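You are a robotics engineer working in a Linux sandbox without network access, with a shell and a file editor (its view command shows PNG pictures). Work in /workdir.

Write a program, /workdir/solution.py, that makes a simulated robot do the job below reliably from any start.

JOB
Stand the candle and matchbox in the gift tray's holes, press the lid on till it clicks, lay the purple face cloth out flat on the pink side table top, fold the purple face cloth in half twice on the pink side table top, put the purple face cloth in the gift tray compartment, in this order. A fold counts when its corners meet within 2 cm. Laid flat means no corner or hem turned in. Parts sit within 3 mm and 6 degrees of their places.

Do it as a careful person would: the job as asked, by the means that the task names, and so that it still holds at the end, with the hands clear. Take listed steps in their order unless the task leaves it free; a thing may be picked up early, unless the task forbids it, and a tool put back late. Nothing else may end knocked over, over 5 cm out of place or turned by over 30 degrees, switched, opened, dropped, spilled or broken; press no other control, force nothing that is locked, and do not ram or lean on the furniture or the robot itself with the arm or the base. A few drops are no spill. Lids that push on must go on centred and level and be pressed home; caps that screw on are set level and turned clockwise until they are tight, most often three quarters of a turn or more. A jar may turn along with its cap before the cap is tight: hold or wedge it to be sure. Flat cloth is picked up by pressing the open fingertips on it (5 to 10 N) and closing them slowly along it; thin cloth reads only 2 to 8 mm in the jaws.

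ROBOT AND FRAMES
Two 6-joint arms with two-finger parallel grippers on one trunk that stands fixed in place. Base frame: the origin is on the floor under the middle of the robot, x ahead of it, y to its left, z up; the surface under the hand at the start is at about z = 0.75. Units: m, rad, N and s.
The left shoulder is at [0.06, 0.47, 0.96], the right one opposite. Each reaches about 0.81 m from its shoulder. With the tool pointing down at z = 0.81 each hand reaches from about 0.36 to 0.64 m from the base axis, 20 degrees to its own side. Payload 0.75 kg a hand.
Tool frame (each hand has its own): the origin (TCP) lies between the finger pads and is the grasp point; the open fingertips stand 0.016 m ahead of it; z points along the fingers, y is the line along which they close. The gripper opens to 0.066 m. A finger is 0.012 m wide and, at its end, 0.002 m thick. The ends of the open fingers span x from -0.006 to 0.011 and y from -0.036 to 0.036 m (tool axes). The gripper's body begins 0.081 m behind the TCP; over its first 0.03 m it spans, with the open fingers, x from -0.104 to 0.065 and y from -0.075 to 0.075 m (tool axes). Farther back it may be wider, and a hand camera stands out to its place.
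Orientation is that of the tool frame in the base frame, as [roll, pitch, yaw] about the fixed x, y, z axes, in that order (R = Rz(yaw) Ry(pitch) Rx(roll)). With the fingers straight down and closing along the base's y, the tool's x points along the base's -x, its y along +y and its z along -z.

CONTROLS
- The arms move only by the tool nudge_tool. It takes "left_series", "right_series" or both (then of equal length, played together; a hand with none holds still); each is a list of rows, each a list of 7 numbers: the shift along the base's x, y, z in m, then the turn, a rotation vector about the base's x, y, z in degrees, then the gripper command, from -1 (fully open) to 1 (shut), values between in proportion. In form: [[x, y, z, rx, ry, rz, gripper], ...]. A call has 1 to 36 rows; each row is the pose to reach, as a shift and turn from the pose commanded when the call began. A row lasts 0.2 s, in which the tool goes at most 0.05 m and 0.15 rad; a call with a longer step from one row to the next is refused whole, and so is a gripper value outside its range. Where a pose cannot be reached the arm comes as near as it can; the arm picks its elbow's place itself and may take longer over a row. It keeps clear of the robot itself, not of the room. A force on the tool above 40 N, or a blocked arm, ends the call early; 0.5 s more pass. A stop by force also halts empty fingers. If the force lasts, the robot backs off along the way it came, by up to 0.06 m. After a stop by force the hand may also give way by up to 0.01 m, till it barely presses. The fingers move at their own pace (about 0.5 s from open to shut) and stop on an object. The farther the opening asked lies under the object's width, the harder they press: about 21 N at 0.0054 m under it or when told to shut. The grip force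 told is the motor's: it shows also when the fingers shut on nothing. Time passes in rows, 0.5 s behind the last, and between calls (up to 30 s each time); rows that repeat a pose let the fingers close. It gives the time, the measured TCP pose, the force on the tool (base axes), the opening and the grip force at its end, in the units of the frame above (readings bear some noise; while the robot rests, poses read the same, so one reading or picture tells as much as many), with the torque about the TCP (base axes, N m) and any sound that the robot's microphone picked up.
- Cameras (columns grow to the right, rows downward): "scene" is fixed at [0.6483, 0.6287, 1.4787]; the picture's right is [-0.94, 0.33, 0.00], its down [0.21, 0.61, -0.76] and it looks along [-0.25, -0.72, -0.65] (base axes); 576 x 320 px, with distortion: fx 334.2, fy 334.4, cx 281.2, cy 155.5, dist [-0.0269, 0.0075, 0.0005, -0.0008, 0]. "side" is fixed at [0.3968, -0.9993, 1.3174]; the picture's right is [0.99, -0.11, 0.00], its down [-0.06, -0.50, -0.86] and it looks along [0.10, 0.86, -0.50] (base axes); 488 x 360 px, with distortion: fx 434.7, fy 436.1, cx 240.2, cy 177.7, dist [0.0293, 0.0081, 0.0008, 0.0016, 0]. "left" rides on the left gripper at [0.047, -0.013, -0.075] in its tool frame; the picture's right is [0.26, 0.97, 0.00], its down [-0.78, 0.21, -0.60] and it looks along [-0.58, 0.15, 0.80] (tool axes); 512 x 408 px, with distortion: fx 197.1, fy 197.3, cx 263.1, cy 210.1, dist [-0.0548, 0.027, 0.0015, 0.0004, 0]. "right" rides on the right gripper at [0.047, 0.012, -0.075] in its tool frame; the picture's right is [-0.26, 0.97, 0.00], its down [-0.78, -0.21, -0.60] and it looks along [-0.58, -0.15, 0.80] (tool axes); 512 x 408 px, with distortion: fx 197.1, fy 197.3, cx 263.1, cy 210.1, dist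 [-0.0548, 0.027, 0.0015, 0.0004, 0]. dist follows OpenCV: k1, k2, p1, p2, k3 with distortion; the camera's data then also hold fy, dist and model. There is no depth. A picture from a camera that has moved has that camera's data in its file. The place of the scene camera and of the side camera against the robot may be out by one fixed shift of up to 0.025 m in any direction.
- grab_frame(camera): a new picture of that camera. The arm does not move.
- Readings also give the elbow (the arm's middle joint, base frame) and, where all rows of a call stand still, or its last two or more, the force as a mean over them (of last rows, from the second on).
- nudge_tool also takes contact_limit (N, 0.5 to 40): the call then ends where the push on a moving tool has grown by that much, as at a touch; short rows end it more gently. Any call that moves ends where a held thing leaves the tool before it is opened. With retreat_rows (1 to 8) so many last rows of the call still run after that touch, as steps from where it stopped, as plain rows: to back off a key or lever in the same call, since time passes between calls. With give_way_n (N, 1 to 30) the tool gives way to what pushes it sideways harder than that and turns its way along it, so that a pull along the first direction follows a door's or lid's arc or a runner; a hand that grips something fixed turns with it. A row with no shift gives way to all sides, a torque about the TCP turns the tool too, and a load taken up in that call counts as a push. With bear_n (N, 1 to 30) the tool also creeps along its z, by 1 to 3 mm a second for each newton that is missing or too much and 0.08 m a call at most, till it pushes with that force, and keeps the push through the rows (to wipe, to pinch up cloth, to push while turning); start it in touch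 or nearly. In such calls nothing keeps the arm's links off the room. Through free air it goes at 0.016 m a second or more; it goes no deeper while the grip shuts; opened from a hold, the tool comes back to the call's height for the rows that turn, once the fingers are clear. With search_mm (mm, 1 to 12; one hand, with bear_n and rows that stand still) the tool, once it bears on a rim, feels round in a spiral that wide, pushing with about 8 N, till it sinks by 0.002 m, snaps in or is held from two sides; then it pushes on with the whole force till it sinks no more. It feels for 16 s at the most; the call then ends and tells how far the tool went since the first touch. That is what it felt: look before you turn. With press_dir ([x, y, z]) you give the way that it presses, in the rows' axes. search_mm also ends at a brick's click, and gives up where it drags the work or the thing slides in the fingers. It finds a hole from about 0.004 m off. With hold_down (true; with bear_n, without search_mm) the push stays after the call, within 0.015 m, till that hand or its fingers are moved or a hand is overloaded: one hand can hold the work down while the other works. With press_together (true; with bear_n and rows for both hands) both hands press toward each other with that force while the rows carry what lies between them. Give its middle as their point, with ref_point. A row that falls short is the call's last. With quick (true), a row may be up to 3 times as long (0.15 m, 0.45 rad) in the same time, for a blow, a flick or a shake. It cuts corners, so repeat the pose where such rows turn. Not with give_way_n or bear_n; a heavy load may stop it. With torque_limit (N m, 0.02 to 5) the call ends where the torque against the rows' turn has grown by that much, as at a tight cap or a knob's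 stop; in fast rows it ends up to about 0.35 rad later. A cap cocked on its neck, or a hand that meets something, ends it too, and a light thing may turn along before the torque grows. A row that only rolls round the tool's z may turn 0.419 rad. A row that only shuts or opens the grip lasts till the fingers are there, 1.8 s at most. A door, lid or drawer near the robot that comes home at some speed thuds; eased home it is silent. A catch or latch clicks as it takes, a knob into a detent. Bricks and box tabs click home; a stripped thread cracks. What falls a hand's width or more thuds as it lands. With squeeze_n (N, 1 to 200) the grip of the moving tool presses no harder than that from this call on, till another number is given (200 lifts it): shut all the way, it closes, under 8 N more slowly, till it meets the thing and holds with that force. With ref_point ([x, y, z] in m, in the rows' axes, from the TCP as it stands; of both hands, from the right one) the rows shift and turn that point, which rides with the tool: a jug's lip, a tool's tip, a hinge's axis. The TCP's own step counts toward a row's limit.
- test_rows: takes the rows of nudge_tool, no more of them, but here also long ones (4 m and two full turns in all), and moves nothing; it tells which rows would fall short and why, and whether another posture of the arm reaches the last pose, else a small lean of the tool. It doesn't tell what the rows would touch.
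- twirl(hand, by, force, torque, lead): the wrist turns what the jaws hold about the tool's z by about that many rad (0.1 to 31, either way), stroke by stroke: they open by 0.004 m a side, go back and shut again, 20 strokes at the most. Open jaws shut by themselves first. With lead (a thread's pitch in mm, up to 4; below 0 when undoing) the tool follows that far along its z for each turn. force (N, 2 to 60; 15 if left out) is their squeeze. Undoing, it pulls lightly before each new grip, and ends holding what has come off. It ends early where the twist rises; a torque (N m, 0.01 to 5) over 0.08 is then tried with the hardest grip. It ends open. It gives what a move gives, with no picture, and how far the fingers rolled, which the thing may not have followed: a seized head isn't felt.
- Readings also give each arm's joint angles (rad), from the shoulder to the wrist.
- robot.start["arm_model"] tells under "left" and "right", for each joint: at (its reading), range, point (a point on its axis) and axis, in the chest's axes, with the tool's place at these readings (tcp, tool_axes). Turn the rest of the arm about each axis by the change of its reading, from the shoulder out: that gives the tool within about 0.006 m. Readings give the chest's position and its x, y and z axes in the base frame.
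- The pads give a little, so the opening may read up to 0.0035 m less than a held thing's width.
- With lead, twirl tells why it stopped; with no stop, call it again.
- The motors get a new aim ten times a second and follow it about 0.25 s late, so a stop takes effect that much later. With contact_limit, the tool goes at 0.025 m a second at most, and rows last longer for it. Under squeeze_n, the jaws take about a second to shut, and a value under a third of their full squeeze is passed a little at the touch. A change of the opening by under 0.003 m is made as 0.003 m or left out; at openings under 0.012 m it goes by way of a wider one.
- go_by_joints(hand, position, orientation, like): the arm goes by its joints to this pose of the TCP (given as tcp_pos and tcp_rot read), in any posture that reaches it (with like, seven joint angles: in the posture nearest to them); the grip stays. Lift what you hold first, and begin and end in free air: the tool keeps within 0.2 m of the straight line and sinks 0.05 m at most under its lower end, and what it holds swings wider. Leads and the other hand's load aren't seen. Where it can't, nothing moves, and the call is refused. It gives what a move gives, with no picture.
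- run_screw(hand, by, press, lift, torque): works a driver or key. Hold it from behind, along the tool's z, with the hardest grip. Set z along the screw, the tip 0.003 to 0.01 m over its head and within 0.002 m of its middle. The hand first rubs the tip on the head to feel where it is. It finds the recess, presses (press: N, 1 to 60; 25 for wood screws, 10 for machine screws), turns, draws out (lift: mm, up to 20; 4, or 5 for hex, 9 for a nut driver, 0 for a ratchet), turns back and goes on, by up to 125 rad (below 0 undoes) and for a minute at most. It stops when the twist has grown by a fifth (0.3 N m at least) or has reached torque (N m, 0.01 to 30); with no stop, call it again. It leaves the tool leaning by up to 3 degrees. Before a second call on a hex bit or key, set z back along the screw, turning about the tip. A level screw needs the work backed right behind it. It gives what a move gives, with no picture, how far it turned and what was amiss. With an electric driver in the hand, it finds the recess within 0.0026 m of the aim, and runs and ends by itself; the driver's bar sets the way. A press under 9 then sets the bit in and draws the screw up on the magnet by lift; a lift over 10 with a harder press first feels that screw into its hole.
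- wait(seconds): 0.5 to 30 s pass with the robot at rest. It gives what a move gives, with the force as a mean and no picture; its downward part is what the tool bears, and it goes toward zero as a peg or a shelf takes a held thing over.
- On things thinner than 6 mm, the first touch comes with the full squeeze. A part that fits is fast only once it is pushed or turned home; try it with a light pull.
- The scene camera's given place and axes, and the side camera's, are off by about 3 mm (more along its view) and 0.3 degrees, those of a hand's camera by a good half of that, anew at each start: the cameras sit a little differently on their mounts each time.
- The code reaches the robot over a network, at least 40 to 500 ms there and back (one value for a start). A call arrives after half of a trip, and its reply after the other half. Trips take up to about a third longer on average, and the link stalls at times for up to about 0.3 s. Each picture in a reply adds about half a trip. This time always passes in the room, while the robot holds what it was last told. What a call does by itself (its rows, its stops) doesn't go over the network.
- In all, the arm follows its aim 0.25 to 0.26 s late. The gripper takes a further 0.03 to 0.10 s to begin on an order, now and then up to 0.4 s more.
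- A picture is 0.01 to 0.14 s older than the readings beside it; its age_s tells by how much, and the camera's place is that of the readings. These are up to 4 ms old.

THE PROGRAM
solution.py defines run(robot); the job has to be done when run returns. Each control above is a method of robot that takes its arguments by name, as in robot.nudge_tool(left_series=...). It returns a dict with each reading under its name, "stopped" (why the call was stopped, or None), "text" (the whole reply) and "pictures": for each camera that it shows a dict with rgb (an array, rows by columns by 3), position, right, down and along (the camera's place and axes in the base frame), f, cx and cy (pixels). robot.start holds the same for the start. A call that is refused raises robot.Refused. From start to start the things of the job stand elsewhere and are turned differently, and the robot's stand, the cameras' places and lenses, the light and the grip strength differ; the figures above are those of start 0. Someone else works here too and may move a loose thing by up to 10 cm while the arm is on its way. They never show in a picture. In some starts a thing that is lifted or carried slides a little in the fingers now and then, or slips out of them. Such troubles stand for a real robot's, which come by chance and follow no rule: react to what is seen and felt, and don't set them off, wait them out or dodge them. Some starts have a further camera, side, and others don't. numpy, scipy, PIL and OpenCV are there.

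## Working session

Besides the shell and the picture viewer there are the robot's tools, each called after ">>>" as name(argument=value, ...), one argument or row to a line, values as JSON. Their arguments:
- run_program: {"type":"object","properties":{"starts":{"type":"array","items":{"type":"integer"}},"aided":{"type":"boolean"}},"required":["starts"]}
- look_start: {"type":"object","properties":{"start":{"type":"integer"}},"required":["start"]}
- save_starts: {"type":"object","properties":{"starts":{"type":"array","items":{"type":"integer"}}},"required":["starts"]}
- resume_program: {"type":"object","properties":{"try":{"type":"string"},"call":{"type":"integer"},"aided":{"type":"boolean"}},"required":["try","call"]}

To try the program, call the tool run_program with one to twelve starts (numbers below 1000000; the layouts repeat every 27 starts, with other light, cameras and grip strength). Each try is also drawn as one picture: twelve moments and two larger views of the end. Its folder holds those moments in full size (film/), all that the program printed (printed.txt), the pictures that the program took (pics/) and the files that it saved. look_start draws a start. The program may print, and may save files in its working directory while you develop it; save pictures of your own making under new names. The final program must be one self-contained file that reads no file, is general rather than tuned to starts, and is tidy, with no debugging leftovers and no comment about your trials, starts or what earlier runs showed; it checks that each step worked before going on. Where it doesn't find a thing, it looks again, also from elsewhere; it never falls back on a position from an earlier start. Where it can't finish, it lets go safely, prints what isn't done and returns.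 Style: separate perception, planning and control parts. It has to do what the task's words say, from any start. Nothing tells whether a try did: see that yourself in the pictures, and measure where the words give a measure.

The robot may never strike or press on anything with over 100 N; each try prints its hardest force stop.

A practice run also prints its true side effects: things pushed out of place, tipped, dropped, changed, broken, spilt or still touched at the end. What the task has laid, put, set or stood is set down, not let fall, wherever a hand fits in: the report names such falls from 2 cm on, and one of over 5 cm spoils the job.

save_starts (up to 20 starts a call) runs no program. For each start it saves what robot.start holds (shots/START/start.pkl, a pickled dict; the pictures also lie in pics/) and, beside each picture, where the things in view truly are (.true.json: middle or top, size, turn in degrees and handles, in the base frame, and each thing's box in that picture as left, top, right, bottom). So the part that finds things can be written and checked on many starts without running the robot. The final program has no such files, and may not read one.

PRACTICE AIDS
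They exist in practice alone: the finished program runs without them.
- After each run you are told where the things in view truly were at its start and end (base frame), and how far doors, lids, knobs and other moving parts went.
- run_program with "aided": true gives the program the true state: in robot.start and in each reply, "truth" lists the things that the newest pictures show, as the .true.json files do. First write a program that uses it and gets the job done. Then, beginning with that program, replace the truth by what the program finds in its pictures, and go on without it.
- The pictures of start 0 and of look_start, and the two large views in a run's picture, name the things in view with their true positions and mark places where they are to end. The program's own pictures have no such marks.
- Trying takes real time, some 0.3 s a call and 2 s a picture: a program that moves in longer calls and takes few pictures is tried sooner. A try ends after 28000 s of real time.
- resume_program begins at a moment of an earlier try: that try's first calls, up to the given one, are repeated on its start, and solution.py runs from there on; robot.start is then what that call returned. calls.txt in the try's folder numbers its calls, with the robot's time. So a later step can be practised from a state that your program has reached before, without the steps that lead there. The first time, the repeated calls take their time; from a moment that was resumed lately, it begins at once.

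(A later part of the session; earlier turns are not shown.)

```bash
cd /workdir; cat dev/src/44_cloth_plan.py
```

```text
@dataclass
class Pinch:
    """A way to pick up cloth: the inner finger presses on spot, and the outer one comes along inward."""

    side: str
    corner: Corner
    spot: np.ndarray
    inward: np.ndarray
    gap: float
    pose: np.ndarray


class ClothWork:
    """Brings the cloth over to the free part of the table, flattens it, folds it and packs it."""

    GAP, DEPTH, MARGIN = 0.048, 0.036, 0.011
    MOST_LEAN = 0.64
    HANG = 0.32

    def __init__(self, hands):
        self.hands, self.world = hands, hands.world
        self.chance = np.random.default_rng(0)
        self.near = None
        wall = carry(invert(self.world.table), carry(self.world.tray, at_height(rectangle(TRAY_HALF), -TABLE_Z)))
        self.origin = np.array([-TABLE_HALF[0], wall[:, 1].max()])

    def place(self, depth, across):
        """A point of the plan by its distances from the table's near edge and from the tray."""
        return carry(self.world.table, np.r_[self.origin + [depth, across], 0])[:2]

    def measure(self, points):
        """The reverse of place."""
        return carry(invert(self.world.table), at_height(points))[..., :2] - self.origin

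    # ---- Looking

    def parked(self, side):
        return self.hands.posture(side, at_height(self.place(0.1, 0.42 if side == "left" else -0.17), 0.2))

    def survey(self, layers=1):
        """The cloth's outline, from as many views as it takes."""
        hands, heights = self.hands, layer_heights(layers) + (layers > 1) * self.world.floor(self.near)
        side, other = SIDES if self.measure(self.near)[1] > -0.05 else SIDES[::-1]
        hands.gap[side] = FULL_OPENING
        hands.travel({side: hands.viewpoint(side, at_height(self.near), 0.42), other: self.parked(other)})
        views = [hands.look(side)]
        outline = Outline(views, self.near, heights)
        while outline.area and not outline.whole and len(views) < 3:
            views.append(hands.look_at(side, at_height(outline.points[outline.cut].mean(axis=0)), 0.36))
            outline = Outline(views, outline.middle, heights)
        outline.views = views
        if outline.area:
            self.near = outline.middle
        return outline

    # ---- Picking up and letting go

    def plan_pinch(self, side, corner, wanted=None, gap=GAP):
        """The pinch at a corner that the hand can make with its jaws closing nearest to a direction."""
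        first, second = unit(corner.runs)
        wanted = corner.inward if wanted is None else wanted
        options = [(share, unit(first + share * (second - first))) for share in np.linspace(0, 1, 9)]
        for share, inward in sorted(options, key=lambda option: -option[1] @ wanted):
            aside = unit(corner.inward - (corner.inward @ inward) * inward) * abs(2 * share - 1)
            spot = corner.point + self.DEPTH * inward + self.MARGIN * aside
            pinch = self.pinch_at(side, corner, spot, inward, gap)
            if pinch:
                return pinch
        return None

    def pinch_at(self, side, corner, spot, inward, gap, step=0.0):
        """A pinch that the hand can make, or None. The inner finger stands higher than the outer by step."""
        middle = spot - inward * gap / 2
        azimuth = self.world.linkage[side].azimuth(middle)
        yaw = azimuth + wrap(bearing(inward) + np.pi / 2 - azimuth, np.pi)
        if self.measure(spot)[0] < 0.008:
            return None
        for lean in sorted(np.arange(-0.4, self.MOST_LEAN + 0.01, 0.04), key=abs):
            rotation = leaning(leaning(upright(yaw), lean, yaw), np.arcsin(step / gap), bearing(inward))
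            pose = tip_pose(at_height(middle, self.world.floor(spot) + 0.003 + step / 2), rotation)
            shut = shifted(pose, np.r_[spot - middle, 0.02])
            if (self.hands.reaches(side, pose) and self.hands.reaches(side, shut)
                    and self.world.is_free(np.r_[hand_points(pose, gap), hand_points(shut, 0)])):
                return Pinch(side, corner, spot, inward, gap, pose)
        return None

    def hover(self, pinches, height=0.1):
        hands = self.hands
        hands.gap.update({pinch.side: pinch.gap for pinch in pinches})
        goals = {side: self.parked(side) for side in SIDES}
        goals.update({pinch.side: hands.within_reach(pinch.side, shifted(pinch.pose, UP * height)) for pinch in pinches})
        return hands.travel(goals)

    def look_closely(self, pinch):
        """The pinch, planned anew from the hand's own picture of its corner."""
        view = self.hands.look(pinch.side)
        corner = Outline([view], pinch.corner.point).corner_near(pinch.corner.point, 0.025)
        close = corner and pinch.corner.doubt is not None and self.plan_pinch(pinch.side, corner, pinch.inward, pinch.gap)
        self.dev_close(view, pinch, close)
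        return close or pinch

    def pick_up(self, pinches, layers=0):
        """Make the pinches, and note where the inner fingers came down. If one fails, all let go."""
        hands, sides = self.hands, [pinch.side for pinch in pinches]
        hands.touch({pinch.side: pinch.pose for pinch in pinches}, 7)
        for pinch in pinches:
            planned = pinch.spot
            pinch.spot = self.world.tip(pinch.side)[:2] + pinch.inward * pinch.gap / 2
            error = self.world.felt_height(pinch.side, 0.003 * layers) if layers else 0
            self.dev_note("TOUCH", pinch.side, np.round((pinch.spot - planned) * 1e3), round((self.world.tip(pinch.side)[2] - TABLE_Z) * 1e3), round(error * 1e3))
        hands.slide_jaws({pinch.side: pinch.inward for pinch in pinches}, 0, 7)
        hands.shift(sides, UP * 0.035)
        if not all(map(hands.holds, sides)):
            self.let_go(sides)
            return False
        return True

    def pick_up_corners(self, pinches):
        self.hover(pinches)
        return self.pick_up([self.look_closely(pinch) for pinch in pinches])

    def let_go(self, sides, sweep=np.zeros(2), gap=0.045):
        """Open the jaws, brush along the table by sweep and lift the hands."""
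        hands = self.hands
        hands.grip(sides, gap)
        poses = {side: shifted(self.world.tool(side), np.r_[sweep, 0]) for side in sides}
        hands.follow({side: [pose, shifted(pose, UP * 0.02 - 0.05 * pose[:3, 2])] for side, pose in poses.items()}, 0.02)

    def holding(self, side, point, height, yaw, lean=0.0):
        """The most upright free pose with the fingertips over a point, leaning away from the shoulder."""
        tip = at_height(point, height)
        azimuth = self.world.linkage[side].azimuth(tip)
        poses = [hand_pose(tip, yaw, angle, azimuth)
                 for angle in sorted(np.arange(-0.4, 0.95, 0.03), key=lambda angle: abs(angle - lean))]
        poses = [pose for pose in poses if self.hands.reaches(side, pose)] or [self.hands.within_reach(side, poses[-1])]
        return next((pose for pose in poses if self.world.is_free(hand_points(pose, 0.02))), poses[0])

    def holding_both(self, middle, hem, height, yaws):
        """Poses for both hands at the ends of a hem, leaning apart if they need the room."""
        for lean in np.arange(0.1, 0.8, 0.1):
            poses = {side: self.holding(side, middle + sign * hem / 2, height, yaws[side], lean)
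                     for side, sign in zip(SIDES, (1, -1))}
            if distance_between(poses) > 0.055:
                break
        return poses

    def carry_both(self, steps, pace=0.03):
        """Take both hands through a list of pose pairs. Tells whether both still hold the cloth."""
        self.hands.follow({side: [step[side] for step in steps] for side in SIDES}, pace)
        return all(map(self.hands.holds, SIDES))

    def hem(self):
        return (self.world.tip("left") - self.world.tip("right"))[:2]

    # ---- Flattening

    def lay_by_corner(self, side):
        """Lift the cloth by the one point that a hand holds, and trail it out over the free part of the table."""
        start = self.world.tip(side)[:2]
        over, first, end = (self.place(*spot) for spot in (
            ((0.06, 0.17), (0.06, 0.23), (0.27, 0.08)) if side == "right" else ((0.26, 0.33), (0.23, 0.29), (0.05, 0.08))))
        rest = self.place(0.26, -0.2) if self.measure(start)[1] < -0.2 else (start + over) / 2
        way = [(start, 0.3), (rest, 0.42), (over, 0.39), (first, 0.28), ((first + end) / 2, 0.12), (end, 0.018)]
        azimuth = self.world.linkage[side].azimuth
        self.hands.follow({side: [self.holding(side, point, height, azimuth(point)) for point, height in way]}, 0.03)
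        if self.hands.holds(side):
            self.near = (over + end) / 2
        else:
            self.near = self.world.tip(side)[:2]
        self.let_go([side])

    def stretch(self):
        """Move the hands apart until the cloth between them stops them. Returns the span."""
        spans = [np.linalg.norm(self.hem())]
        while spans[-1] < 0.28 and all(map(self.hands.holds, SIDES)):
            self.hands.shift(["left"], np.r_[0.012 * unit(self.hem()), 0], 0.004)
            spans.append(np.linalg.norm(self.hem()))
            if len(spans) > 2 and spans[-1] - spans[-2] < 0.007:
                break
        self.dev_note("STRETCH", np.round(np.array(spans) * 1e3))
        return spans[-1] - 0.004

    def spread(self):
        """Hang the cloth from both hands, pull its top edge straight and draw it over the table's edge."""
        world = self.world
        hem, start = self.hem(), (world.tip("left") + world.tip("right"))[:2] / 2
        across = self.place(0, 1) - self.place(0, 0)
        swing, span = wrap(bearing(across) - bearing(hem)), np.linalg.norm(hem)
        hang = self.place(0.14, 0.062 + min(span, 0.2) / 2)
        first = {side: yaw_of(world.tool(side)) for side in SIDES}
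        yaws = {side: np.clip(wrap(first[side] + swing), *limits)
                for side, limits in zip(SIDES, ((-1.6, 0.8), (-0.8, 1.6)))}
        steps = [self.holding_both(start + share * (hang - start),
                                   heading(bearing(hem) + share * swing) * (span - share * max(0.01, span - 0.2)), height,
                                   {side: first[side] + share * (yaws[side] - first[side]) for side in SIDES})
                 for share, height in ((0.05, 0.08), (0.3, 0.2), (0.6, 0.28), (1, self.HANG))]
        if self.carry_both(steps):
            span = self.stretch()
            far = np.clip(PLATFORM[0] + 0.347 - self.place(0, 0)[0], 0.28, 0.31)
            way = [(-0.015, 0.31), (-0.015, 0.13), (0.1, 0.04), (far - 0.03, 0.025), (far, 0.016)]
            steps = [self.holding_both(self.place(depth, 0.062 + span / 2), span * across, height, yaws)
                     for depth, height in way]
        if all(map(self.hands.holds, SIDES)) and self.carry_both(steps):
            self.near = self.place(0.16, 0.062 + span / 2)
            return self.let_go(SIDES, self.place(0.01, 0) - self.place(0, 0))
        self.dev_note("LOST")
        self.recover()

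    def recover(self):
        """Lay the cloth down after a hand has lost it."""
        holders = [side for side in SIDES if self.hands.holds(side)][:1]
        empty = [side for side in SIDES if side not in holders]
        self.hands.grip(empty, 0.045)
        self.hands.travel({side: self.parked(side) for side in empty}, 0.2)
        for side in holders:
            self.lay_by_corner(side)

    def rate_pair(self, a, b):
        """How likely it is that holding two points of the outline leads to a flat cloth."""
        length, way = np.linalg.norm(b.point - a.point), unit(b.point - a.point)
        trust = [0.0 if corner.doubt is None else 0.15 + 0.85 / (1 + (corner.doubt / 4.5) ** 4) for corner in (a, b)]
        runs = [min(1, max(corner.runs @ toward * (unit(corner.runs) @ toward > 0.97)) / length)
                for corner, toward in ((a, way), (b, -way))]
        is_hem = np.exp(-((length - CLOTH_SIDE) / 0.018) ** 2) * min(trust) * (0.5 + sum(runs))
        return 2 * is_hem + np.dot(trust, 1 + 0.7 * np.square(runs)) + 10 * min(length, 0.24) - 2.5 * (length > 0.29)

    def choose_pair(self, outline, luck):
        """Pinches for both hands at the most promising two points, or None."""
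        points = outline.corners + list(outline.edge_points())
        pairs = [(self.rate_pair(a, b) + 0.3 * unit(b.point - a.point)[1] + luck * self.chance.normal(), i, j)
                 for i, a in enumerate(points) for j, b in enumerate(points)
                 if np.linalg.norm(b.point - a.point) > 0.14 and b.point[1] > a.point[1] - 0.03]
        plan = cache(lambda side, index: self.plan_pinch(side, points[index]))
        for _, i, j in sorted(pairs, reverse=True):
            pinches = [plan("right", i), plan("left", j)]
            if all(pinches) and np.linalg.norm(pinches[0].spot - pinches[1].spot) > 0.12:
                poses = {pinch.side: shifted(pinch.pose, np.r_[pinch.inward * pinch.gap / 2, 0]) for pinch in pinches}
                if distance_between(poses, self.GAP) > 0.045:
                    return pinches
        return None

    def pinch_anywhere(self, outline):
        """A pinch at some point of the outline, or failing that inside it."""
        points = list(outline.edge_points())
        for index in self.chance.permutation(len(points)):
            point = points[index]
            for depth, side in product((self.DEPTH, 0.07), SIDES):
                pinch = self.pinch_at(side, point, point.point + depth * point.inward, point.inward, self.GAP)
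                if pinch:
                    return pinch
        raise Unfinished("the cloth is out of reach")

    def flat_corners(self, outline):
        """The cloth's corners if it lies flat, from the near right one counter-clockwise, or None."""
        if not outline.whole:
            return None
        corners = outline.box()
        sides = np.linalg.norm(corners - np.roll(corners, 1, axis=0), axis=1)
        self.dev_note("BOX", np.round(sides * 1e3), round(outline.misfit(corners) * 1e3, 1))
        if sides.min() < CLOTH_SIDE - 0.011 or outline.misfit(corners) > 0.009:
            return None
        return np.roll(corners, -np.argmin(self.measure(corners).sum(axis=1)), axis=0)

    def flatten(self):
        stale = 0
        for _ in range(24):
            outline = self.survey()
            self.dev_survey(outline)
            corners = self.flat_corners(outline)
            if corners is not None and self.fold_pinches(corners):
                return corners
            stale += 1
            pair = self.choose_pair(outline, 0.1 * stale) if stale < 5 else None
            if pair:
                if self.pick_up_corners(pair):
                    self.spread()
                continue
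            stale = 0
            singles = [self.plan_pinch(side, corner) for corner in outline.corners for side in SIDES]
            single = min(filter(None, singles), key=lambda pinch: pinch.corner.doubt + self.chance.normal(), default=None)
            single = single or self.pinch_anywhere(outline)
            if self.pick_up_corners([single]):
                self.lay_by_corner(single.side)
        raise Unfinished("the cloth does not lie flat")

    # ---- Folding

    SHEAR, OVER, OVER2, SHARE2 = 0.007, 0.003, 0.006, 0.5

    def fold_pinches(self, corners):
        """Pinches for the two near corners, closing along the sides, or None."""
        pinches = []
        for side, (near, far, other) in (("right", corners[[0, 1, 3]]), ("left", corners[[3, 2, 0]])):
            pinches.append(self.plan_pinch(side, Corner(near, np.array([other - near, far - near]), 0.0), far - near))
        return pinches if all(pinches) else None

    def arc(self, pinches, ends, way, steps):
        """Carry pinched cloth through shares of the way to its ends, at given heights. The jaws end up mirrored."""
        paths = {}
        for pinch, end in zip(pinches, ends):
            spin = 2 * wrap(bearing(way) - bearing(pinch.inward))
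            paths[pinch.side] = [self.hands.posture(pinch.side, at_height(pinch.spot + share * (end - pinch.spot), height),
                                                    turn(UP * share * spin) @ pinch.pose[:3, :3], np.r_[0.03 * way, 0.01])
                                 for share, height in steps]
        self.hands.follow(paths, 0.02)
        return {side: path[-1] for side, path in paths.items()}

    def fold_over(self, pinches, ends, way, height, aim_anew):
        """Fold pinched cloth over, aim anew when it is nearly there, and pin it while the jaws open."""
        hands, sides = self.hands, [pinch.side for pinch in pinches]
        self.arc(pinches, ends, way, [(0.12, 0.06), (0.45, 0.11), (0.78, 0.07)])
        hands.settle(self.arc(pinches, aim_anew(), way, [(0.93, height + 0.02), (1, height)]), 0.003, 1)
        self.dev_stage("low")
        hands.press(sides, 4, 1.2)
        hands.slide_jaws({side: -way for side in sides}, 0.058, 4)
        hands.shift(sides, UP * 0.07)

    def first_fold(self, corners):
        """Lay the near hem on the far one, a little to the right, as the second fold will push it back."""
        pinches = self.fold_pinches(corners)
        self.hover(pinches)
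        pinches = [self.look_closely(pinch) for pinch in pinches]
        if not self.pick_up(pinches, 1):
            return
        way = unit(corners[1] + corners[2] - corners[0] - corners[3])
        offsets = np.array([pinch.spot - pinch.corner.point for pinch in pinches])
        offsets += np.outer(self.OVER - 2 * offsets @ way, way) - self.SHEAR * left_of(way)

        def aim_anew():
            seen = [Outline([self.hands.look(pinch.side)], far).corner_near(far, 0.03)
                    for pinch, far in zip(pinches, corners[1:3])]
            return [corner.point if corner else far for corner, far in zip(seen, corners[1:3])] + offsets

        self.near = corners.mean(axis=0) + way * CLOTH_SIDE / 4
        self.fold_over(pinches, corners[1:3] + offsets, way, 0.018, aim_anew)

    def second_fold(self, corners):
        """Lay the strip's left end on its right one."""
        start, end = corners[[3, 0]] + self.SHARE2 * (corners[[2, 1]] - corners[[3, 0]])
        way = unit(end - start)
        pinch = self.pinch_at("left", None, start + 0.042 * way, way, 0.056, 0.005)
        if not pinch:
            return
        self.hover([pinch])
        self.hands.look("left")
        if not self.pick_up([pinch]):
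            return
        offset = pinch.spot - start
        end = end + offset + (self.OVER2 - 2 * offset @ way) * way

        def aim_anew():
            outline = Outline([self.hands.look("left")], end, layer_heights(2))
            self.dev_note("AGAIN2", round(outline.edge_shift(corners[:2], way) * 1e3))
            return [end + way * outline.edge_shift(corners[:2], way)]

        self.near = corners.mean(axis=0) + way * CLOTH_SIDE / 4
        self.fold_over([pinch], [end], way, 0.026, aim_anew)

    # ---- Packing

    PACK_DEPTH, PACK_STEP, PACK_SHARE = 0.052, 0.018, 0.6

    def slide(self, side, corners, goal):
        """Press the open fingers on the folded cloth, and draw it to a place and square to the tray."""
        hands, middle = self.hands, corners.mean(axis=0)
        spin = wrap(bearing(self.world.tray[:, 0]) - bearing(corners[1] + corners[2] - corners[0] - corners[3]), np.pi / 2)
        hands.gap[side] = FULL_OPENING
        pose = hands.posture(side, at_height(middle, self.world.floor(middle) + 0.016), spare=np.r_[goal - middle, 0])
        self.hover([Pinch(side, None, middle, None, FULL_OPENING, pose)], 0.04)
        hands.touch({side: pose}, 3)
        hands.drag(side, np.r_[goal - middle, 0, UP * spin], 3)
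        hands.shift([side], UP * 0.07)
        self.near = goal

    def pack(self, corners):
        """Pinch all layers at their loose edge, and draw them over the tray's wall into the compartment."""
        hands, middle = self.hands, corners.mean(axis=0)
        way = unit(corners[2] + corners[3] - corners[0] - corners[1])
        spot = corners[0] + self.PACK_SHARE * (corners[1] - corners[0]) + self.PACK_DEPTH * way
        pinch = self.pinch_at("right", None, spot, way, FULL_OPENING, self.PACK_STEP)
        if not pinch:
            return
        self.hover([pinch])
        self.dev_view("hover", hands.look("right"))
        if not self.pick_up([pinch]):
            return
        self.dev_stage("pinched")
        self.near = self.world.in_tray(COMPARTMENT)[:2]
        goal = self.near + pinch.spot - middle
        steps = [(pinch.spot, 0.06), ((pinch.spot + goal) / 2, 0.07), (goal + 0.03 * way, 0.06), (goal, 0.035)]
        hands.follow({"right": [hands.posture("right", at_height(*step), pinch.pose[:3, :3]) for step in steps]}, 0.015)
        self.dev_stage("down")
        hands.grip(["right"], FULL_OPENING, 4, {"right": np.r_[-way * 0.03, 0.004]})
        hands.shift(["right"], UP * 0.08)
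```

```bash
cd /workdir; cat dev/xlib.py dev/ylib.py dev/e12.py dev/harness.py dev/build.py dev/lib.py dev/rr.sh dev/st.sh dev/ev.py
```

```text
def startup(robot):
    w = World(robot.start); hands = Hands(robot, w); s = robot.start
    first = [w.hand_view(h, s['pictures'][h]) for h in SIDES]
    views = [View(s['pictures']['scene'])] + first
    w.find_table(views); w.find_tray(views)
    hands.travel({'left': hands.viewpoint('left', w.in_tray([0, 0.12]), 0.33), 'right': hands.viewpoint('right', w.in_tray([0.0, -0.2]), 0.4)})
    second = [w.hand_view(h, hands.picture(h)) for h in SIDES]
    note('calibrate', w.calibrate(first + second))
    for v in second: w.register([v])
    note('orient', w.orient_tray(second[1]), w.state[30:], truth('tray'))
    hands.travel({'left': hands.posture('left', np.array([0.38, 0.33, 0.98])), 'right': hands.viewpoint('right', w.in_tray([0.17, -0.02]), 0.4)})
    hands.look('right'); note(w.state[30:])
    return w, hands
DATA = []
def cloth_truth(hands=None, tag='', cam='scene'):
    if hands: hands.picture(cam)
    c = truth('cloth')
    note('CLOTH', tag, c['lies_open'], c['top_z'], c['own_corners'])
    return np.array(c['own_corners'])
def keep(tag, views, near):
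    c = truth('cloth')
    DATA.append((tag, [dict(rgb=cv2.imencode('.png', v.rgb)[1], pose=v.pose, focal=v.focal, centre=v.centre, dist=v.distortion, hidden=np.packbits(v.hidden)) for v in views], np.array(near), c))
    _pk.dump(DATA, open('data.pkl', 'wb'))
class _Replay:
    def __init__(s, log): s.log, s.n, s.start = log, 0, log[0][2]
    def __getattr__(s, name):
        def call(**kw):
            s.n += 1; return s.log[s.n][2]
        return call
def resume(robot, run, n):
    log = _pk.load(open(f'/workdir/runs/{run}/log.pkl', 'rb'))
    for _, _, r in log:
        for p in r['pictures'].values(): p['rgb'] = cv2.imdecode(p['rgb'], 1)
        for t in r.get('truth', []) or []: _TRUTH.setdefault(t['name'], t)
    rp = _Replay(log); w, hands = startup(rp)
    for name, kw, r in log[rp.n + 1:n + 1]:
        for t in r.get('truth', []) or []: _TRUTH[t['name']] = t
        if name == 'nudge_tool':
            w.take_readings(r)
            for s in SIDES:
                if s + '_series' in kw: hands.gap[s] = (1 - kw[s + '_series'][-1][6]) / 2 * FULL_OPENING
        elif kw.get('camera') in SIDES: w.register([w.hand_view(kw['camera'], r['pictures'][kw['camera']])])
    hands.robot = robot; robot.start = log[0][2]
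    return w, hands
def snap(hands, cam, tag):
    p = hands.picture(cam); w = hands.world
    SNAPS.append((tag, cam, cv2.imencode('.png', np.ascontiguousarray(p['rgb'][..., ::-1]))[1], View(p).project(np.array([w.tip(s) for s in SIDES if w.tip(s)[2] <= min(w.tip(t)[2] for t in SIDES) + 0.02 or hands.gap[s] == 0]) - UP * 0.03), truth('cloth')))
    _pk.dump(SNAPS, open('snaps.pkl', 'wb'))
SNAPS = []
def _T(): return np.array(truth('cloth')['own_corners'])
def _close(self, view, pinch, close):
    T = _T()[:, :2]; e = T - pinch.corner.point; k = np.argmin(np.linalg.norm(e, axis=1))
    note('CLOSE', pinch.side, 'corner', k, np.round(e[k] * 1e3), None if not close else (np.round((T[k] - close.corner.point) * 1e3), round(float(close.corner.doubt), 1)), 'lean', round(float(np.arccos(-pinch.pose[2, 2])), 2), 'yaw', round(float(np.degrees(yaw_of(pinch.pose)))))
def _survey(self, o, tag='survey'):
    keep(tag, o.views, self.near); c = truth('cloth'); note('SURVEY', tag, len(o.views), c['lies_open'], c['top_z'], np.round(self.measure(_T()[:, :2]) * 1e3).ravel())
def _held(self, paths):
    self.tips = {s: self.world.tip(s) for s in paths}
    if getattr(self, 'snapping', 0): snap(self.hands, list(paths)[-1], f'{START} held')
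ClothWork.dev_close, ClothWork.dev_survey, ClothWork.dev_held = _close, _survey, _held
ClothWork.dev_note = lambda self, *a: note(*a)
def order(self, c): return np.roll(c, -np.argmin(self.measure(c).sum(axis=1)), axis=0)
def _stage(self, tag, ends=None):
    if not getattr(self, 'snapping', 0): return
    snap(self.hands, getattr(self, 'snapcam', 'scene'), f'{START} {tag}')
    T = self.measure(_T()[self.idx, :2]); z = _T()[self.idx, 2] - 0.75
    tips = [np.r_[self.measure(self.world.tip(s)[:2]), self.world.tip(s)[2] - 0.75] for s in SIDES[::-1]]
    note('STAGE', tag, 'corners', *np.int32(np.c_[T, z] * 1e3), 'tips', *np.int32(np.array(tips) * 1e3), np.round([self.world.opening[s] * 1e3 for s in SIDES[::-1]], 1), '' if ends is None else np.int32(self.measure(np.array(ends)) * 1e3).ravel())
ClothWork.dev_stage = _stage
ClothWork.dev_view = lambda self, tag, view: keep(tag, [view], self.near)
def spread4():
    T = _T(); return round(float(np.linalg.norm(T[:, None, :2] - T[:, :2], axis=2).max() * 1e3))
def ident(cw, corners):
    T0 = _T(); cw.idx = [np.argmin(np.linalg.norm(T0[:, :2] - c, axis=1)) for c in corners]
def rel(cw):
    T = _T()[cw.idx]; T = np.c_[cw.measure(T[:, :2]) - cw.measure(T[1, :2]), T[:, 2] - 0.75]
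    return ' '.join(str(np.int32(np.round(T[k] * 1e3))) for k in (0, 3, 2))
def run(robot):
    w, hands = startup(robot); cw = ClothWork(hands); cw.near = _T()[:, :2].mean(0); rng = np.random.default_rng(START)
    for loop in range(6):
        if robot.n > 800: break
        cw.snapping = 0; corners = cw.flatten(); ident(cw, corners)
        note('FLAT', robot.n, truth('cloth')['lies_open'])
        cw.SHEAR = (0.0, 0.007, 0.014)[(START + loop) % 3]; cw.OVER2 = rng.choice([0.002, 0.008]); cw.SHARE2 = rng.choice([0.5, 0.7])
        cw.PACK_STEP, cw.PACK_SHARE = rng.choice([0.014, 0.02]), rng.choice([0.55, 0.75])
        cw.first_fold(corners); o = cw.survey(2); cw.dev_survey(o, 'f1'); T = _T()[cw.idx]; box = order(cw, o.box())
        e = cw.measure(T[[0, 3], :2]) - cw.measure(T[[1, 2], :2])
        note('R FOLD1', cw.SHEAR, *np.int32(np.round(e * 1e3)))
        if np.abs(e).max() > 0.03: continue
        cw.second_fold(box); o = cw.survey(4); cw.dev_survey(o, 'f2'); note('R FOLD2', cw.OVER2, cw.SHARE2, rel(cw), spread4())
        if spread4() > 45: continue
        cw.slide('left', order(cw, o.box()), cw.place(cw.measure(w.in_tray(COMPARTMENT)[:2])[0], 0.118))
        o = cw.survey(4); cw.dev_survey(o, 'slid'); note('R SLID', spread4())
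        cw.snapping = 1; cw.pack(order(cw, o.box())); o = cw.survey(4); cw.dev_survey(o, 'packed')
        note('R PACK', cw.PACK_STEP, cw.PACK_SHARE, rel(cw), spread4(), 'at', np.int32((np.array(truth('cloth')['centre'][:2]) - w.in_tray(COMPARTMENT)[:2]) * 1e3))


# ============================ development harness (never in the final file) ============================
import os as _os, pickle as _pk, sys as _sys, time as _tm, traceback as _tb
_TRUTH = {}
_LOGF = None
def note(*a):
    print(*a, file=_LOGF, flush=True)
def truth(word):
    return next((t for n, t in _TRUTH.items() if word in n and 'compartment' not in n), None)
def true_pose(word):
    t = truth(word)
    return frame(turn(UP * np.radians(t['yaw'])), t['centre'])
class _Spy:
    def __init__(s, robot):
        s._r, s.log, s.Refused, s.start, s.n = robot, [], robot.Refused, robot.start, 0
        s._keep('start', {}, robot.start)
    def _keep(s, name, kw, r):
        for t in r.get('truth', []) or []: _TRUTH[t['name']] = t
        r = dict(r)
        r['pictures'] = {c: dict(p, rgb=cv2.imencode('.png', np.ascontiguousarray(p['rgb']))[1]) for c, p in r.get('pictures', {}).items()}
        s.log.append((name, kw, r))
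    def __getattr__(s, name):
        f = getattr(s._r, name)
        def call(**kw):
            r = f(**kw); s.n += 1
            s._keep(name, kw, r)
            if name == 'nudge_tool':
                o = {k: v for k, v in kw.items() if 'series' not in k}
                d = ' | '.join(f"{h[0]} n{len(kw[h+'_series'])} {np.round(np.array(kw[h+'_series'][-1][:3])*1e3,1)} g{kw[h+'_series'][-1][6]:.2f} -> {r[h+'_tcp_pos']} F{r[h+'_wrist_force']} w{r[h+'_width']} {r[h+'_finger_force']}" for h in SIDES if h + '_series' in kw)
                extra = [l for l in r['text'].split('\n') if not l.startswith(('left_', 'right_', 'chest', 't:')) and 'joints allow' not in l]
                note(f"  #{s.n} t{r['t']}", d, o or '', 'STOP ' + r['stopped'] if r['stopped'] else '', ' '.join(extra)[:400])
            else: note(f"  #{s.n} {name}", kw)
            return r
        return call
START = int(_os.getcwd().split('start')[-1].split('_')[0]) if 'start' in _os.getcwd() else -1
_main = run
def run(robot):
    global _LOGF
    _LOGF = open('trace.txt', 'w'); np.set_printoptions(precision=4, suppress=True, linewidth=200)
    spy = _Spy(robot); t0 = _tm.time()
    try:
        _main(spy)
    except Exception:
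        note(_tb.format_exc()); print(_tb.format_exc()[-600:])
    finally:
        _pk.dump(spy.log, open('log.pkl', 'wb')); print('calls', spy.n, 'real', round(_tm.time() - t0))
"""build.py [experiment files...] [--final]: writes solution.py"""
import sys,glob
args=[a for a in sys.argv[1:] if not a.startswith('--')]
parts=[open(f).read().rstrip('\n')+'\n' for f in sorted(glob.glob('/workdir/dev/src/*.py'))]
text='\n\n'.join(parts)
if '--final' not in sys.argv:
    text+=''.join('\n\n'+open(a).read() for a in args)+open('/workdir/dev/harness.py').read()
compile(text,'solution.py','exec')
open('/workdir/solution.py','w').write(text); print(len(text.split('\n')),'lines')
import sys,glob,json,pickle,time
for _f in sorted(glob.glob('/workdir/dev/src/*.py')): exec(compile(open(_f).read(),_f,'exec'))
np.set_printoptions(precision=2,suppress=True,linewidth=200)
sys.path.insert(0,'/workdir/dev')
from mont import mont
def load(run):
    log=pickle.load(open(glob.glob(f'/workdir/runs/{run}*/log.pkl')[0] if '/' not in run else run,'rb'))
    for n,k,r in log:
        for p in r['pictures'].values(): p['rgb']=cv2.imdecode(p['rgb'],1)
    return log
class Replay:
    """Feeds a run's logged replies to a program."""
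    class Refused(Exception): pass
    class End(Exception): pass
    def __init__(s,log,hook=None):
        s.log=log; s.n=0; s.start=log[0][2]; s.truth={}; s._t(s.start)
    def _t(s,r):
        for t in r.get('truth',[]) or []: s.truth[t['name']]=t
    def __getattr__(s,name):
        def call(**kw):
            s.n+=1
            if s.n>=len(s.log) or s.log[s.n][0]!=name: raise Replay.End(f'{s.n} {name}')
            s._t(s.log[s.n][2]); return s.log[s.n][2]
        return call
def bgr(v,scale=1):
    return cv2.resize(np.ascontiguousarray(v.rgb[...,::-1]),None,fx=scale,fy=scale,interpolation=cv2.INTER_CUBIC)
def draw(im,uv,col,scale=1,closed=True,dots=False):
    P=np.round(((np.asarray(uv)+0.5)*scale-0.5)*16).astype(np.int32)
    if dots:
        for p in P: cv2.circle(im,tuple(map(int,p)),16,col,-1,cv2.LINE_AA,4)
    else: cv2.polylines(im,[P],closed,col,1,cv2.LINE_AA,4)
def crop(im,c,r):
    c=np.round(c).astype(int); p=cv2.copyMakeBorder(im,r,r,r,r,cv2.BORDER_CONSTANT)
    c=np.clip(c,0,[im.shape[1]-1,im.shape[0]-1])
    return p[c[1]:c[1]+2*r,c[0]:c[0]+2*r].copy()
def plan_image(views,near,reach=0.25,cell=0.001,height=0.004):
    """Rectified picture, x up and y to the left; returns it and a function from plan to pixels."""
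    span=np.arange(reach,-reach,-cell); X,Y=np.meshgrid(near[0]+span,near[1]+span,indexing='ij')
    grid=at_height(np.stack([X,Y],-1),height); im=np.zeros(X.shape+(3,),np.uint8)
    for v in views:
        uv=v.project(grid).astype(np.float32); seen=sample(v.hidden,uv,outside=1)==0
        im[seen]=cv2.remap(np.ascontiguousarray(v.rgb[...,::-1]),uv[...,0],uv[...,1],cv2.INTER_CUBIC)[seen]
    return im,lambda p:((np.array(near[:2])+reach-np.asarray(p)[...,:2])/cell)[...,::-1]
def show_outline(views,o,near,true=None,reach=0.22,cell=0.00125):
    im,f=plan_image(views,near,reach,cell)
    if o.area:
        for c in o.corners:
            col=(0,255,0) if c.doubt<3.5 else (0,255,255) if c.doubt<5.5 else (0,0,255)
            draw(im,f(np.array([c.point+unit(c.runs[0])*0.02,c.point,c.point+unit(c.runs[1])*0.02])),col,closed=False)
            cv2.putText(im,'%.1f'%c.doubt,tuple(np.int32(f(c.point-c.inward*0.018))+[-10,4]),0,0.4,col,1)
    if true is not None:
        for k,p in enumerate(true): cv2.circle(im,tuple(np.int32(np.round(f(p)))),3,(255,255,255),1); cv2.putText(im,str(k),tuple(np.int32(f(p))+[4,-4]),0,0.35,(255,255,255),1)
    return im
def load_data(pattern):
    out=[]
    for f in sorted(glob.glob(f'/workdir/runs/{pattern}/data.pkl')):
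        for i,(tag,vs,near,c) in enumerate(pickle.load(open(f,'rb'))):
            out.append((f.split('/')[-2].replace('_start','s')+f' {i} {tag}',vs,near,c))
    return out
def unpack(vs):
    out=[]
    for d in vs:
        P=d['pose']; v=View(dict(rgb=cv2.imdecode(d['rgb'],1),right=P[:3,0],down=P[:3,1],along=P[:3,2],position=P[:3,3],f=d['focal'][0],fy=d['focal'][1],cx=d['centre'][0],cy=d['centre'][1],dist=d['dist']))
        v.hidden=np.unpackbits(d['hidden'])[:v.hidden.size].reshape(v.hidden.shape)>0; out.append(v)
    return out
for d in runs/$1_start*; do echo "== $d"; grep -E '^(FLAT|R |STAGE pinched)' $d/trace.txt | sed -E 's/STAGE pinched.*\[ *[0-9.]+ +[0-9.]+ *\] *$/&/; s/STAGE pinched.* \[ *([0-9.]+) +[0-9.]+ *\] *$/w\1/; s/  +/ /g; s/\[ /[/g; s/^R //' | awk '/^FLAT/{printf "\n"} {printf "%s | ",$0}'; echo; done
grep -E '^(STAGE|lean|TOUCH|no pinch)' runs/$1*/trace.txt | sed -E 's/  +/ /g; s/\[ /[/g; s/STAGE //; s/corners //' | cut -c1-170 | uniq; python3 dev/snaps.py "$1*" 6
"""ev.py PATTERN: force stops and moves of other things, by call"""
import sys,glob,pickle,numpy as np
for f in sorted(glob.glob(f'/workdir/runs/{sys.argv[1]}/log.pkl')):
    log=pickle.load(open(f,'rb')); last={}; seen={}; print('==',f.split('/')[-2]); shown=0
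    for i,(n,k,r) in enumerate(log):
        out=[]
        if r.get('stopped') and n=='nudge_tool' and 'left the tool' not in r['stopped']:
            out.append('STOP '+r['stopped'][:60]+' '+' '.join(f"{h[0]} {r[h+'_tcp_pos']} F{r[h+'_wrist_force']}" for h in ('left','right') if h+'_series' in k))
        for t in r.get('truth',[]) or []:
            nm=t['name']
            if 'centre' in t and any(w in nm for w in sys.argv[2].split(',')):
                c=np.array(t['centre'])
                if nm in last and np.linalg.norm(c-last[nm])>0.0035: out.append(f"{nm.split()[-1]}({seen[nm]}) {np.int32((c-last[nm])*1e3)}"); last[nm]=c
                last.setdefault(nm,c); seen[nm]=i
        if out and shown<int(sys.argv[3]): print(i,*out); shown+=1
```

```bash
cd /workdir; cat dev/e2.py; ls shots | wc -l; ls shots/0; ls runs | tr '\n' ' ' | head -c 2500; cat dev/mont.py; cat dev/fake.py
```

```text
def run(robot):
    w = World(robot.start); hands = Hands(robot, w); s = robot.start
    views = [View(s['pictures']['scene'])] + [w.hand_view(h, s['pictures'][h]) for h in SIDES]
    w.find_table(views); w.find_tray(views)
    w.register('right', views[2]); w.register('left', views[1])
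    hands.travel({'left': hands.viewpoint('left', w.in_tray([0, 0.12]), 0.33), 'right': hands.viewpoint('right', w.in_tray([0.0, -0.2]), 0.4)})
    hands.look('left'); v = hands.look('right'); note('orient', w.orient_tray(v), w.state[30:])
    hands.travel({'left': hands.posture('left', np.array([0.38, 0.33, 0.98])), 'right': hands.viewpoint('right', w.in_tray([0.17, -0.02]), 0.4)})
    hands.look('right'); note(w.state[30:], truth('tray'))
    H = 'right'
    for solid, word, depth, place in ((CANDLE, 'candle', 0.024, ROUND_HOLE), (MATCHBOX, 'matchbox', 0.012, SLOT), (LID, 'lid', 0.010, ROUND_HOLE)):
        note('=====', word)
        pose = w.tray @ invert(on_table(*truth('tray')['centre'][:2], 0)) @ true_pose(word)
        az = w.linkage[H].azimuth(pose[:3, 3])
        def grasp(pose):
            yaw = az if solid.is_round else az + wrap(bearing(pose[:, 0]) - az, np.pi)
            return hands.posture(H, at_height(pose[:3, 3], solid.size[2] - depth), yaw, towards=az)
        hands.gap[H] = FULL_OPENING if solid.is_round else 0.035
        for back in (0.10, depth + 0.012):
            g = grasp(pose)
            hands.travel({H: shifted(g, -back * g[:3, 2])}, 0.06 if back < 0.1 else 0.11); v = hands.look(H)
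            p2, share = fit_outline(v, solid, pose, [0.01, 0.01, 1e-4, 1e-4, 1e-4, 1e-4 if solid.is_round else 0.2], (10, 6, 3, 2))
            note('fit', back, twist_between(pose, p2) * 1e3, share, 'match', v.tray_match); pose = p2
        g = grasp(pose)
        hands.settle({H: shifted(g, -(depth + 0.006) * g[:3, 2])})
        hands.settle({H: g}, 0.001); note('miss', twist_between(w.tool(H), g) * 1e3)
        hands.grip([H], 0, 2); v = hands.look(H)
        p2, share = fit_outline(v, solid, pose, [0.005, 0.005, 1e-3, 0.01, 0.01, 1e-4 if solid.is_round else 0.2])
        note('gripped', twist_between(pose, p2) * 1e3, share); held = invert(w.tool(H)) @ p2
        hands.follow({H: [shifted(w.tool(H), UP * 0.045)]}, 0.02); v = hands.look(H)
        free = [0.004, 0.004, 0.004, 0.1, 0.1, 1e-4 if solid.is_round else 0.1]
        p2, share = fit_outline(v, solid, w.tool(H) @ held, free)
        note('lifted', twist_between(w.tool(H) @ held, p2) * 1e3, share)
        base = 0.057 - 0.008 if solid is LID else TRAY_FLOOR
        rim = 0.057 if solid is LID else TRAY_HEIGHT
        yaw_now = bearing([w.tool(H)[1, 1], -w.tool(H)[0, 1]])
        want = w.linkage[H].azimuth(w.in_tray(place)) if solid.is_round else w.state[35] - np.pi / 2
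        rot = turn(UP * (want - yaw_now)) @ pose[:3, :3]
        if not solid.is_round: rot = turn(UP * (w.state[35] + np.pi / 2 + np.pi * round((bearing(rot[:, 0]) - w.state[35] - np.pi / 2) / np.pi)))
        goal = lambda h: solid.resting(w.in_tray(place), rot, h) @ invert(held)
        hands.travel({H: goal(rim + 0.02)}, 0.09, 0.03)
        for h in (0.012, 0.004):
            hands.settle({H: goal(rim + h)}, 0.001); v = hands.look(H)
            p2, share = fit_outline(v, solid, w.tool(H) @ held, free)
            note('over', h, twist_between(w.tool(H) @ held, p2) * 1e3, share, 'miss', twist_between(w.tool(H), goal(rim + h)) * 1e3, v.tray_match)
        hands.settle({H: goal(rim + 0.002)}, 0.0007, 4); note('miss', twist_between(w.tool(H), goal(rim + 0.002)) * 1e3)
        for k in range(2):
            hands.press(H, 6, 2.0); note('down', twist_between(w.tool(H), goal(base)) * 1e3, truth(word))
        hands.look(H)
        if solid is LID:
            hands.press(H, 25, 2.0); note('down', twist_between(w.tool(H), goal(base)) * 1e3, truth(word))
        elif twist_between(w.tool(H), goal(base))[2] < -0.005:
            hands.press(H, 10, 2.0, search_mm=4); note('search', twist_between(w.tool(H), goal(base)) * 1e3, truth(word))
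        hands.grip([H], FULL_OPENING if solid.is_round else 0.03, 2)
        t = w.tool(H); hands.follow({H: [shifted(t, -0.06 * t[:3, 2])]}, 0.02); hands.look(H); note(truth(word))
40
pics
start.pkl
003_start0 004_start0 004_start2 004_start8 005_start1 005_start22 005_start8 006_start3 006_start4 006_start5 007_start0 007_start1 007_start2 007_start3 007_start4 007_start5 008_start2 008_start5 009_start2 009_start7 010_start2 010_start7 010_start9 011_start12 011_start2 011_start7 011_start9 012_start12 013_start12 014_start12 015_start0 015_start1 015_start2 015_start3 015_start4 015_start8 016_start4 017_start0 017_start13 017_start15 017_start17 017_start21 017_start22 017_start24 017_start25 017_start5 017_start6 017_start8 017_start9 018_start0 019_start0 020_start0 021_start27 021_start35 021_start40 021_start44 021_start48 021_start51 import sys, cv2, numpy as np
def mont(files,out,cols,scale=1.0,labels=None):
    ims=[cv2.imread(f) if isinstance(f,str) else f for f in files]
    ims=[cv2.resize(i,None,fx=scale,fy=scale,interpolation=cv2.INTER_CUBIC if scale>1 else cv2.INTER_AREA) for i in ims]
    h=max(i.shape[0] for i in ims);w=max(i.shape[1] for i in ims)
    T=[]
    for k,i in enumerate(ims):
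        t=np.zeros((h,w,3),np.uint8);t[:i.shape[0],:i.shape[1]]=i
        lab=labels[k] if labels else (files[k][-28:] if isinstance(files[k],str) else '')
        cv2.putText(t,lab,(3,14),0,0.45,(0,255,255),1)
        T.append(t)
    while len(T)%cols:T.append(np.zeros_like(T[0]))
    cv2.imwrite(out,np.vstack([np.hstack(T[k:k+cols]) for k in range(0,len(T),cols)]))
if __name__=='__main__':
    mont(sys.argv[4:],sys.argv[1],int(sys.argv[2]),float(sys.argv[3]))
"""A kinematic stand-in, to catch exceptions offline: exec after lib.py."""
exec(open('/workdir/dev/xlib.py').read()); exec(open('/workdir/dev/ylib.py').read())
import pickle as _pk
_TRUTH={}
note=print
def truth(word): return next((t for n,t in _TRUTH.items() if word in n and 'compartment' not in n),None)
keep=snap=lambda *a:None
class Fake:
    class Refused(Exception): pass
    def __init__(s,w,log,width=0.004): s.w,s.start,s.n,s.width=w,log[0][2],0,width; s.r=dict(s.start); s.short=[]; s._sync()
    def _sync(s):
        for h in SIDES:
            s.r[h+'_tcp_pos']=s.w.reading[h][:3,3]; s.r[h+'_tcp_rot']=Rotation.from_matrix(s.w.reading[h][:3,:3]).as_euler('xyz'); q=np.zeros(7); q[s.w.linkage[h].real]=s.w.angles[h]; s.r[h+'_joint angles']=q
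    def nudge_tool(s,**kw):
        s.n+=1; s._sync(); s.r=dict(s.r,stopped=None,text='')
        for h in SIDES:
            if h+'_series' in kw:
                rows=np.array(kw[h+'_series']); assert 1<=len(rows)<=36
                d=np.diff(np.r_[np.zeros((1,7)),rows],axis=0); assert np.linalg.norm(d[:,:3],axis=1).max()<=0.05
                L=s.w.linkage[h]; q=s.w.angles[h]
                for r in rows:
                    P=twisted(s.w.reading[h],np.r_[r[:3],np.radians(r[3:6])]); q=L.inverse(P,q); e=np.linalg.norm(twist_between(L.forward(q)[0],P))
                    if e>0.012: s.short.append((s.n,h,round(e,3)))
                s.r[h+'_tcp_pos']=P[:3,3]; s.r[h+'_tcp_rot']=Rotation.from_matrix(P[:3,:3]).as_euler('xyz'); Q=np.zeros(7); Q[L.real]=q; s.r[h+'_joint angles']=Q
                s.r[h+'_width']=max((1-rows[-1,6])/2*0.066,s.width)
        return s.r
    def grab_frame(s,camera):
        s.n+=1; p=dict(s.start['pictures'][camera])
        if camera in SIDES:
            P=s.w.reading[camera]@s.w.told_mount[camera]; p.update(right=P[:3,0],down=P[:3,1],along=P[:3,2],position=P[:3,3])
        return dict(s.r,pictures={camera:p})
def faked(run):
    log=load(run); rp=Replay(log); _TRUTH.update(rp.truth)
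    for _,_,r in log[:12]:
        for t in r.get('truth',[]) or []: _TRUTH[t['name']]=t
    w,hands=startup(rp); hands.robot=Fake(w,log); w.register=lambda *a,**k:None
    return w,hands
```

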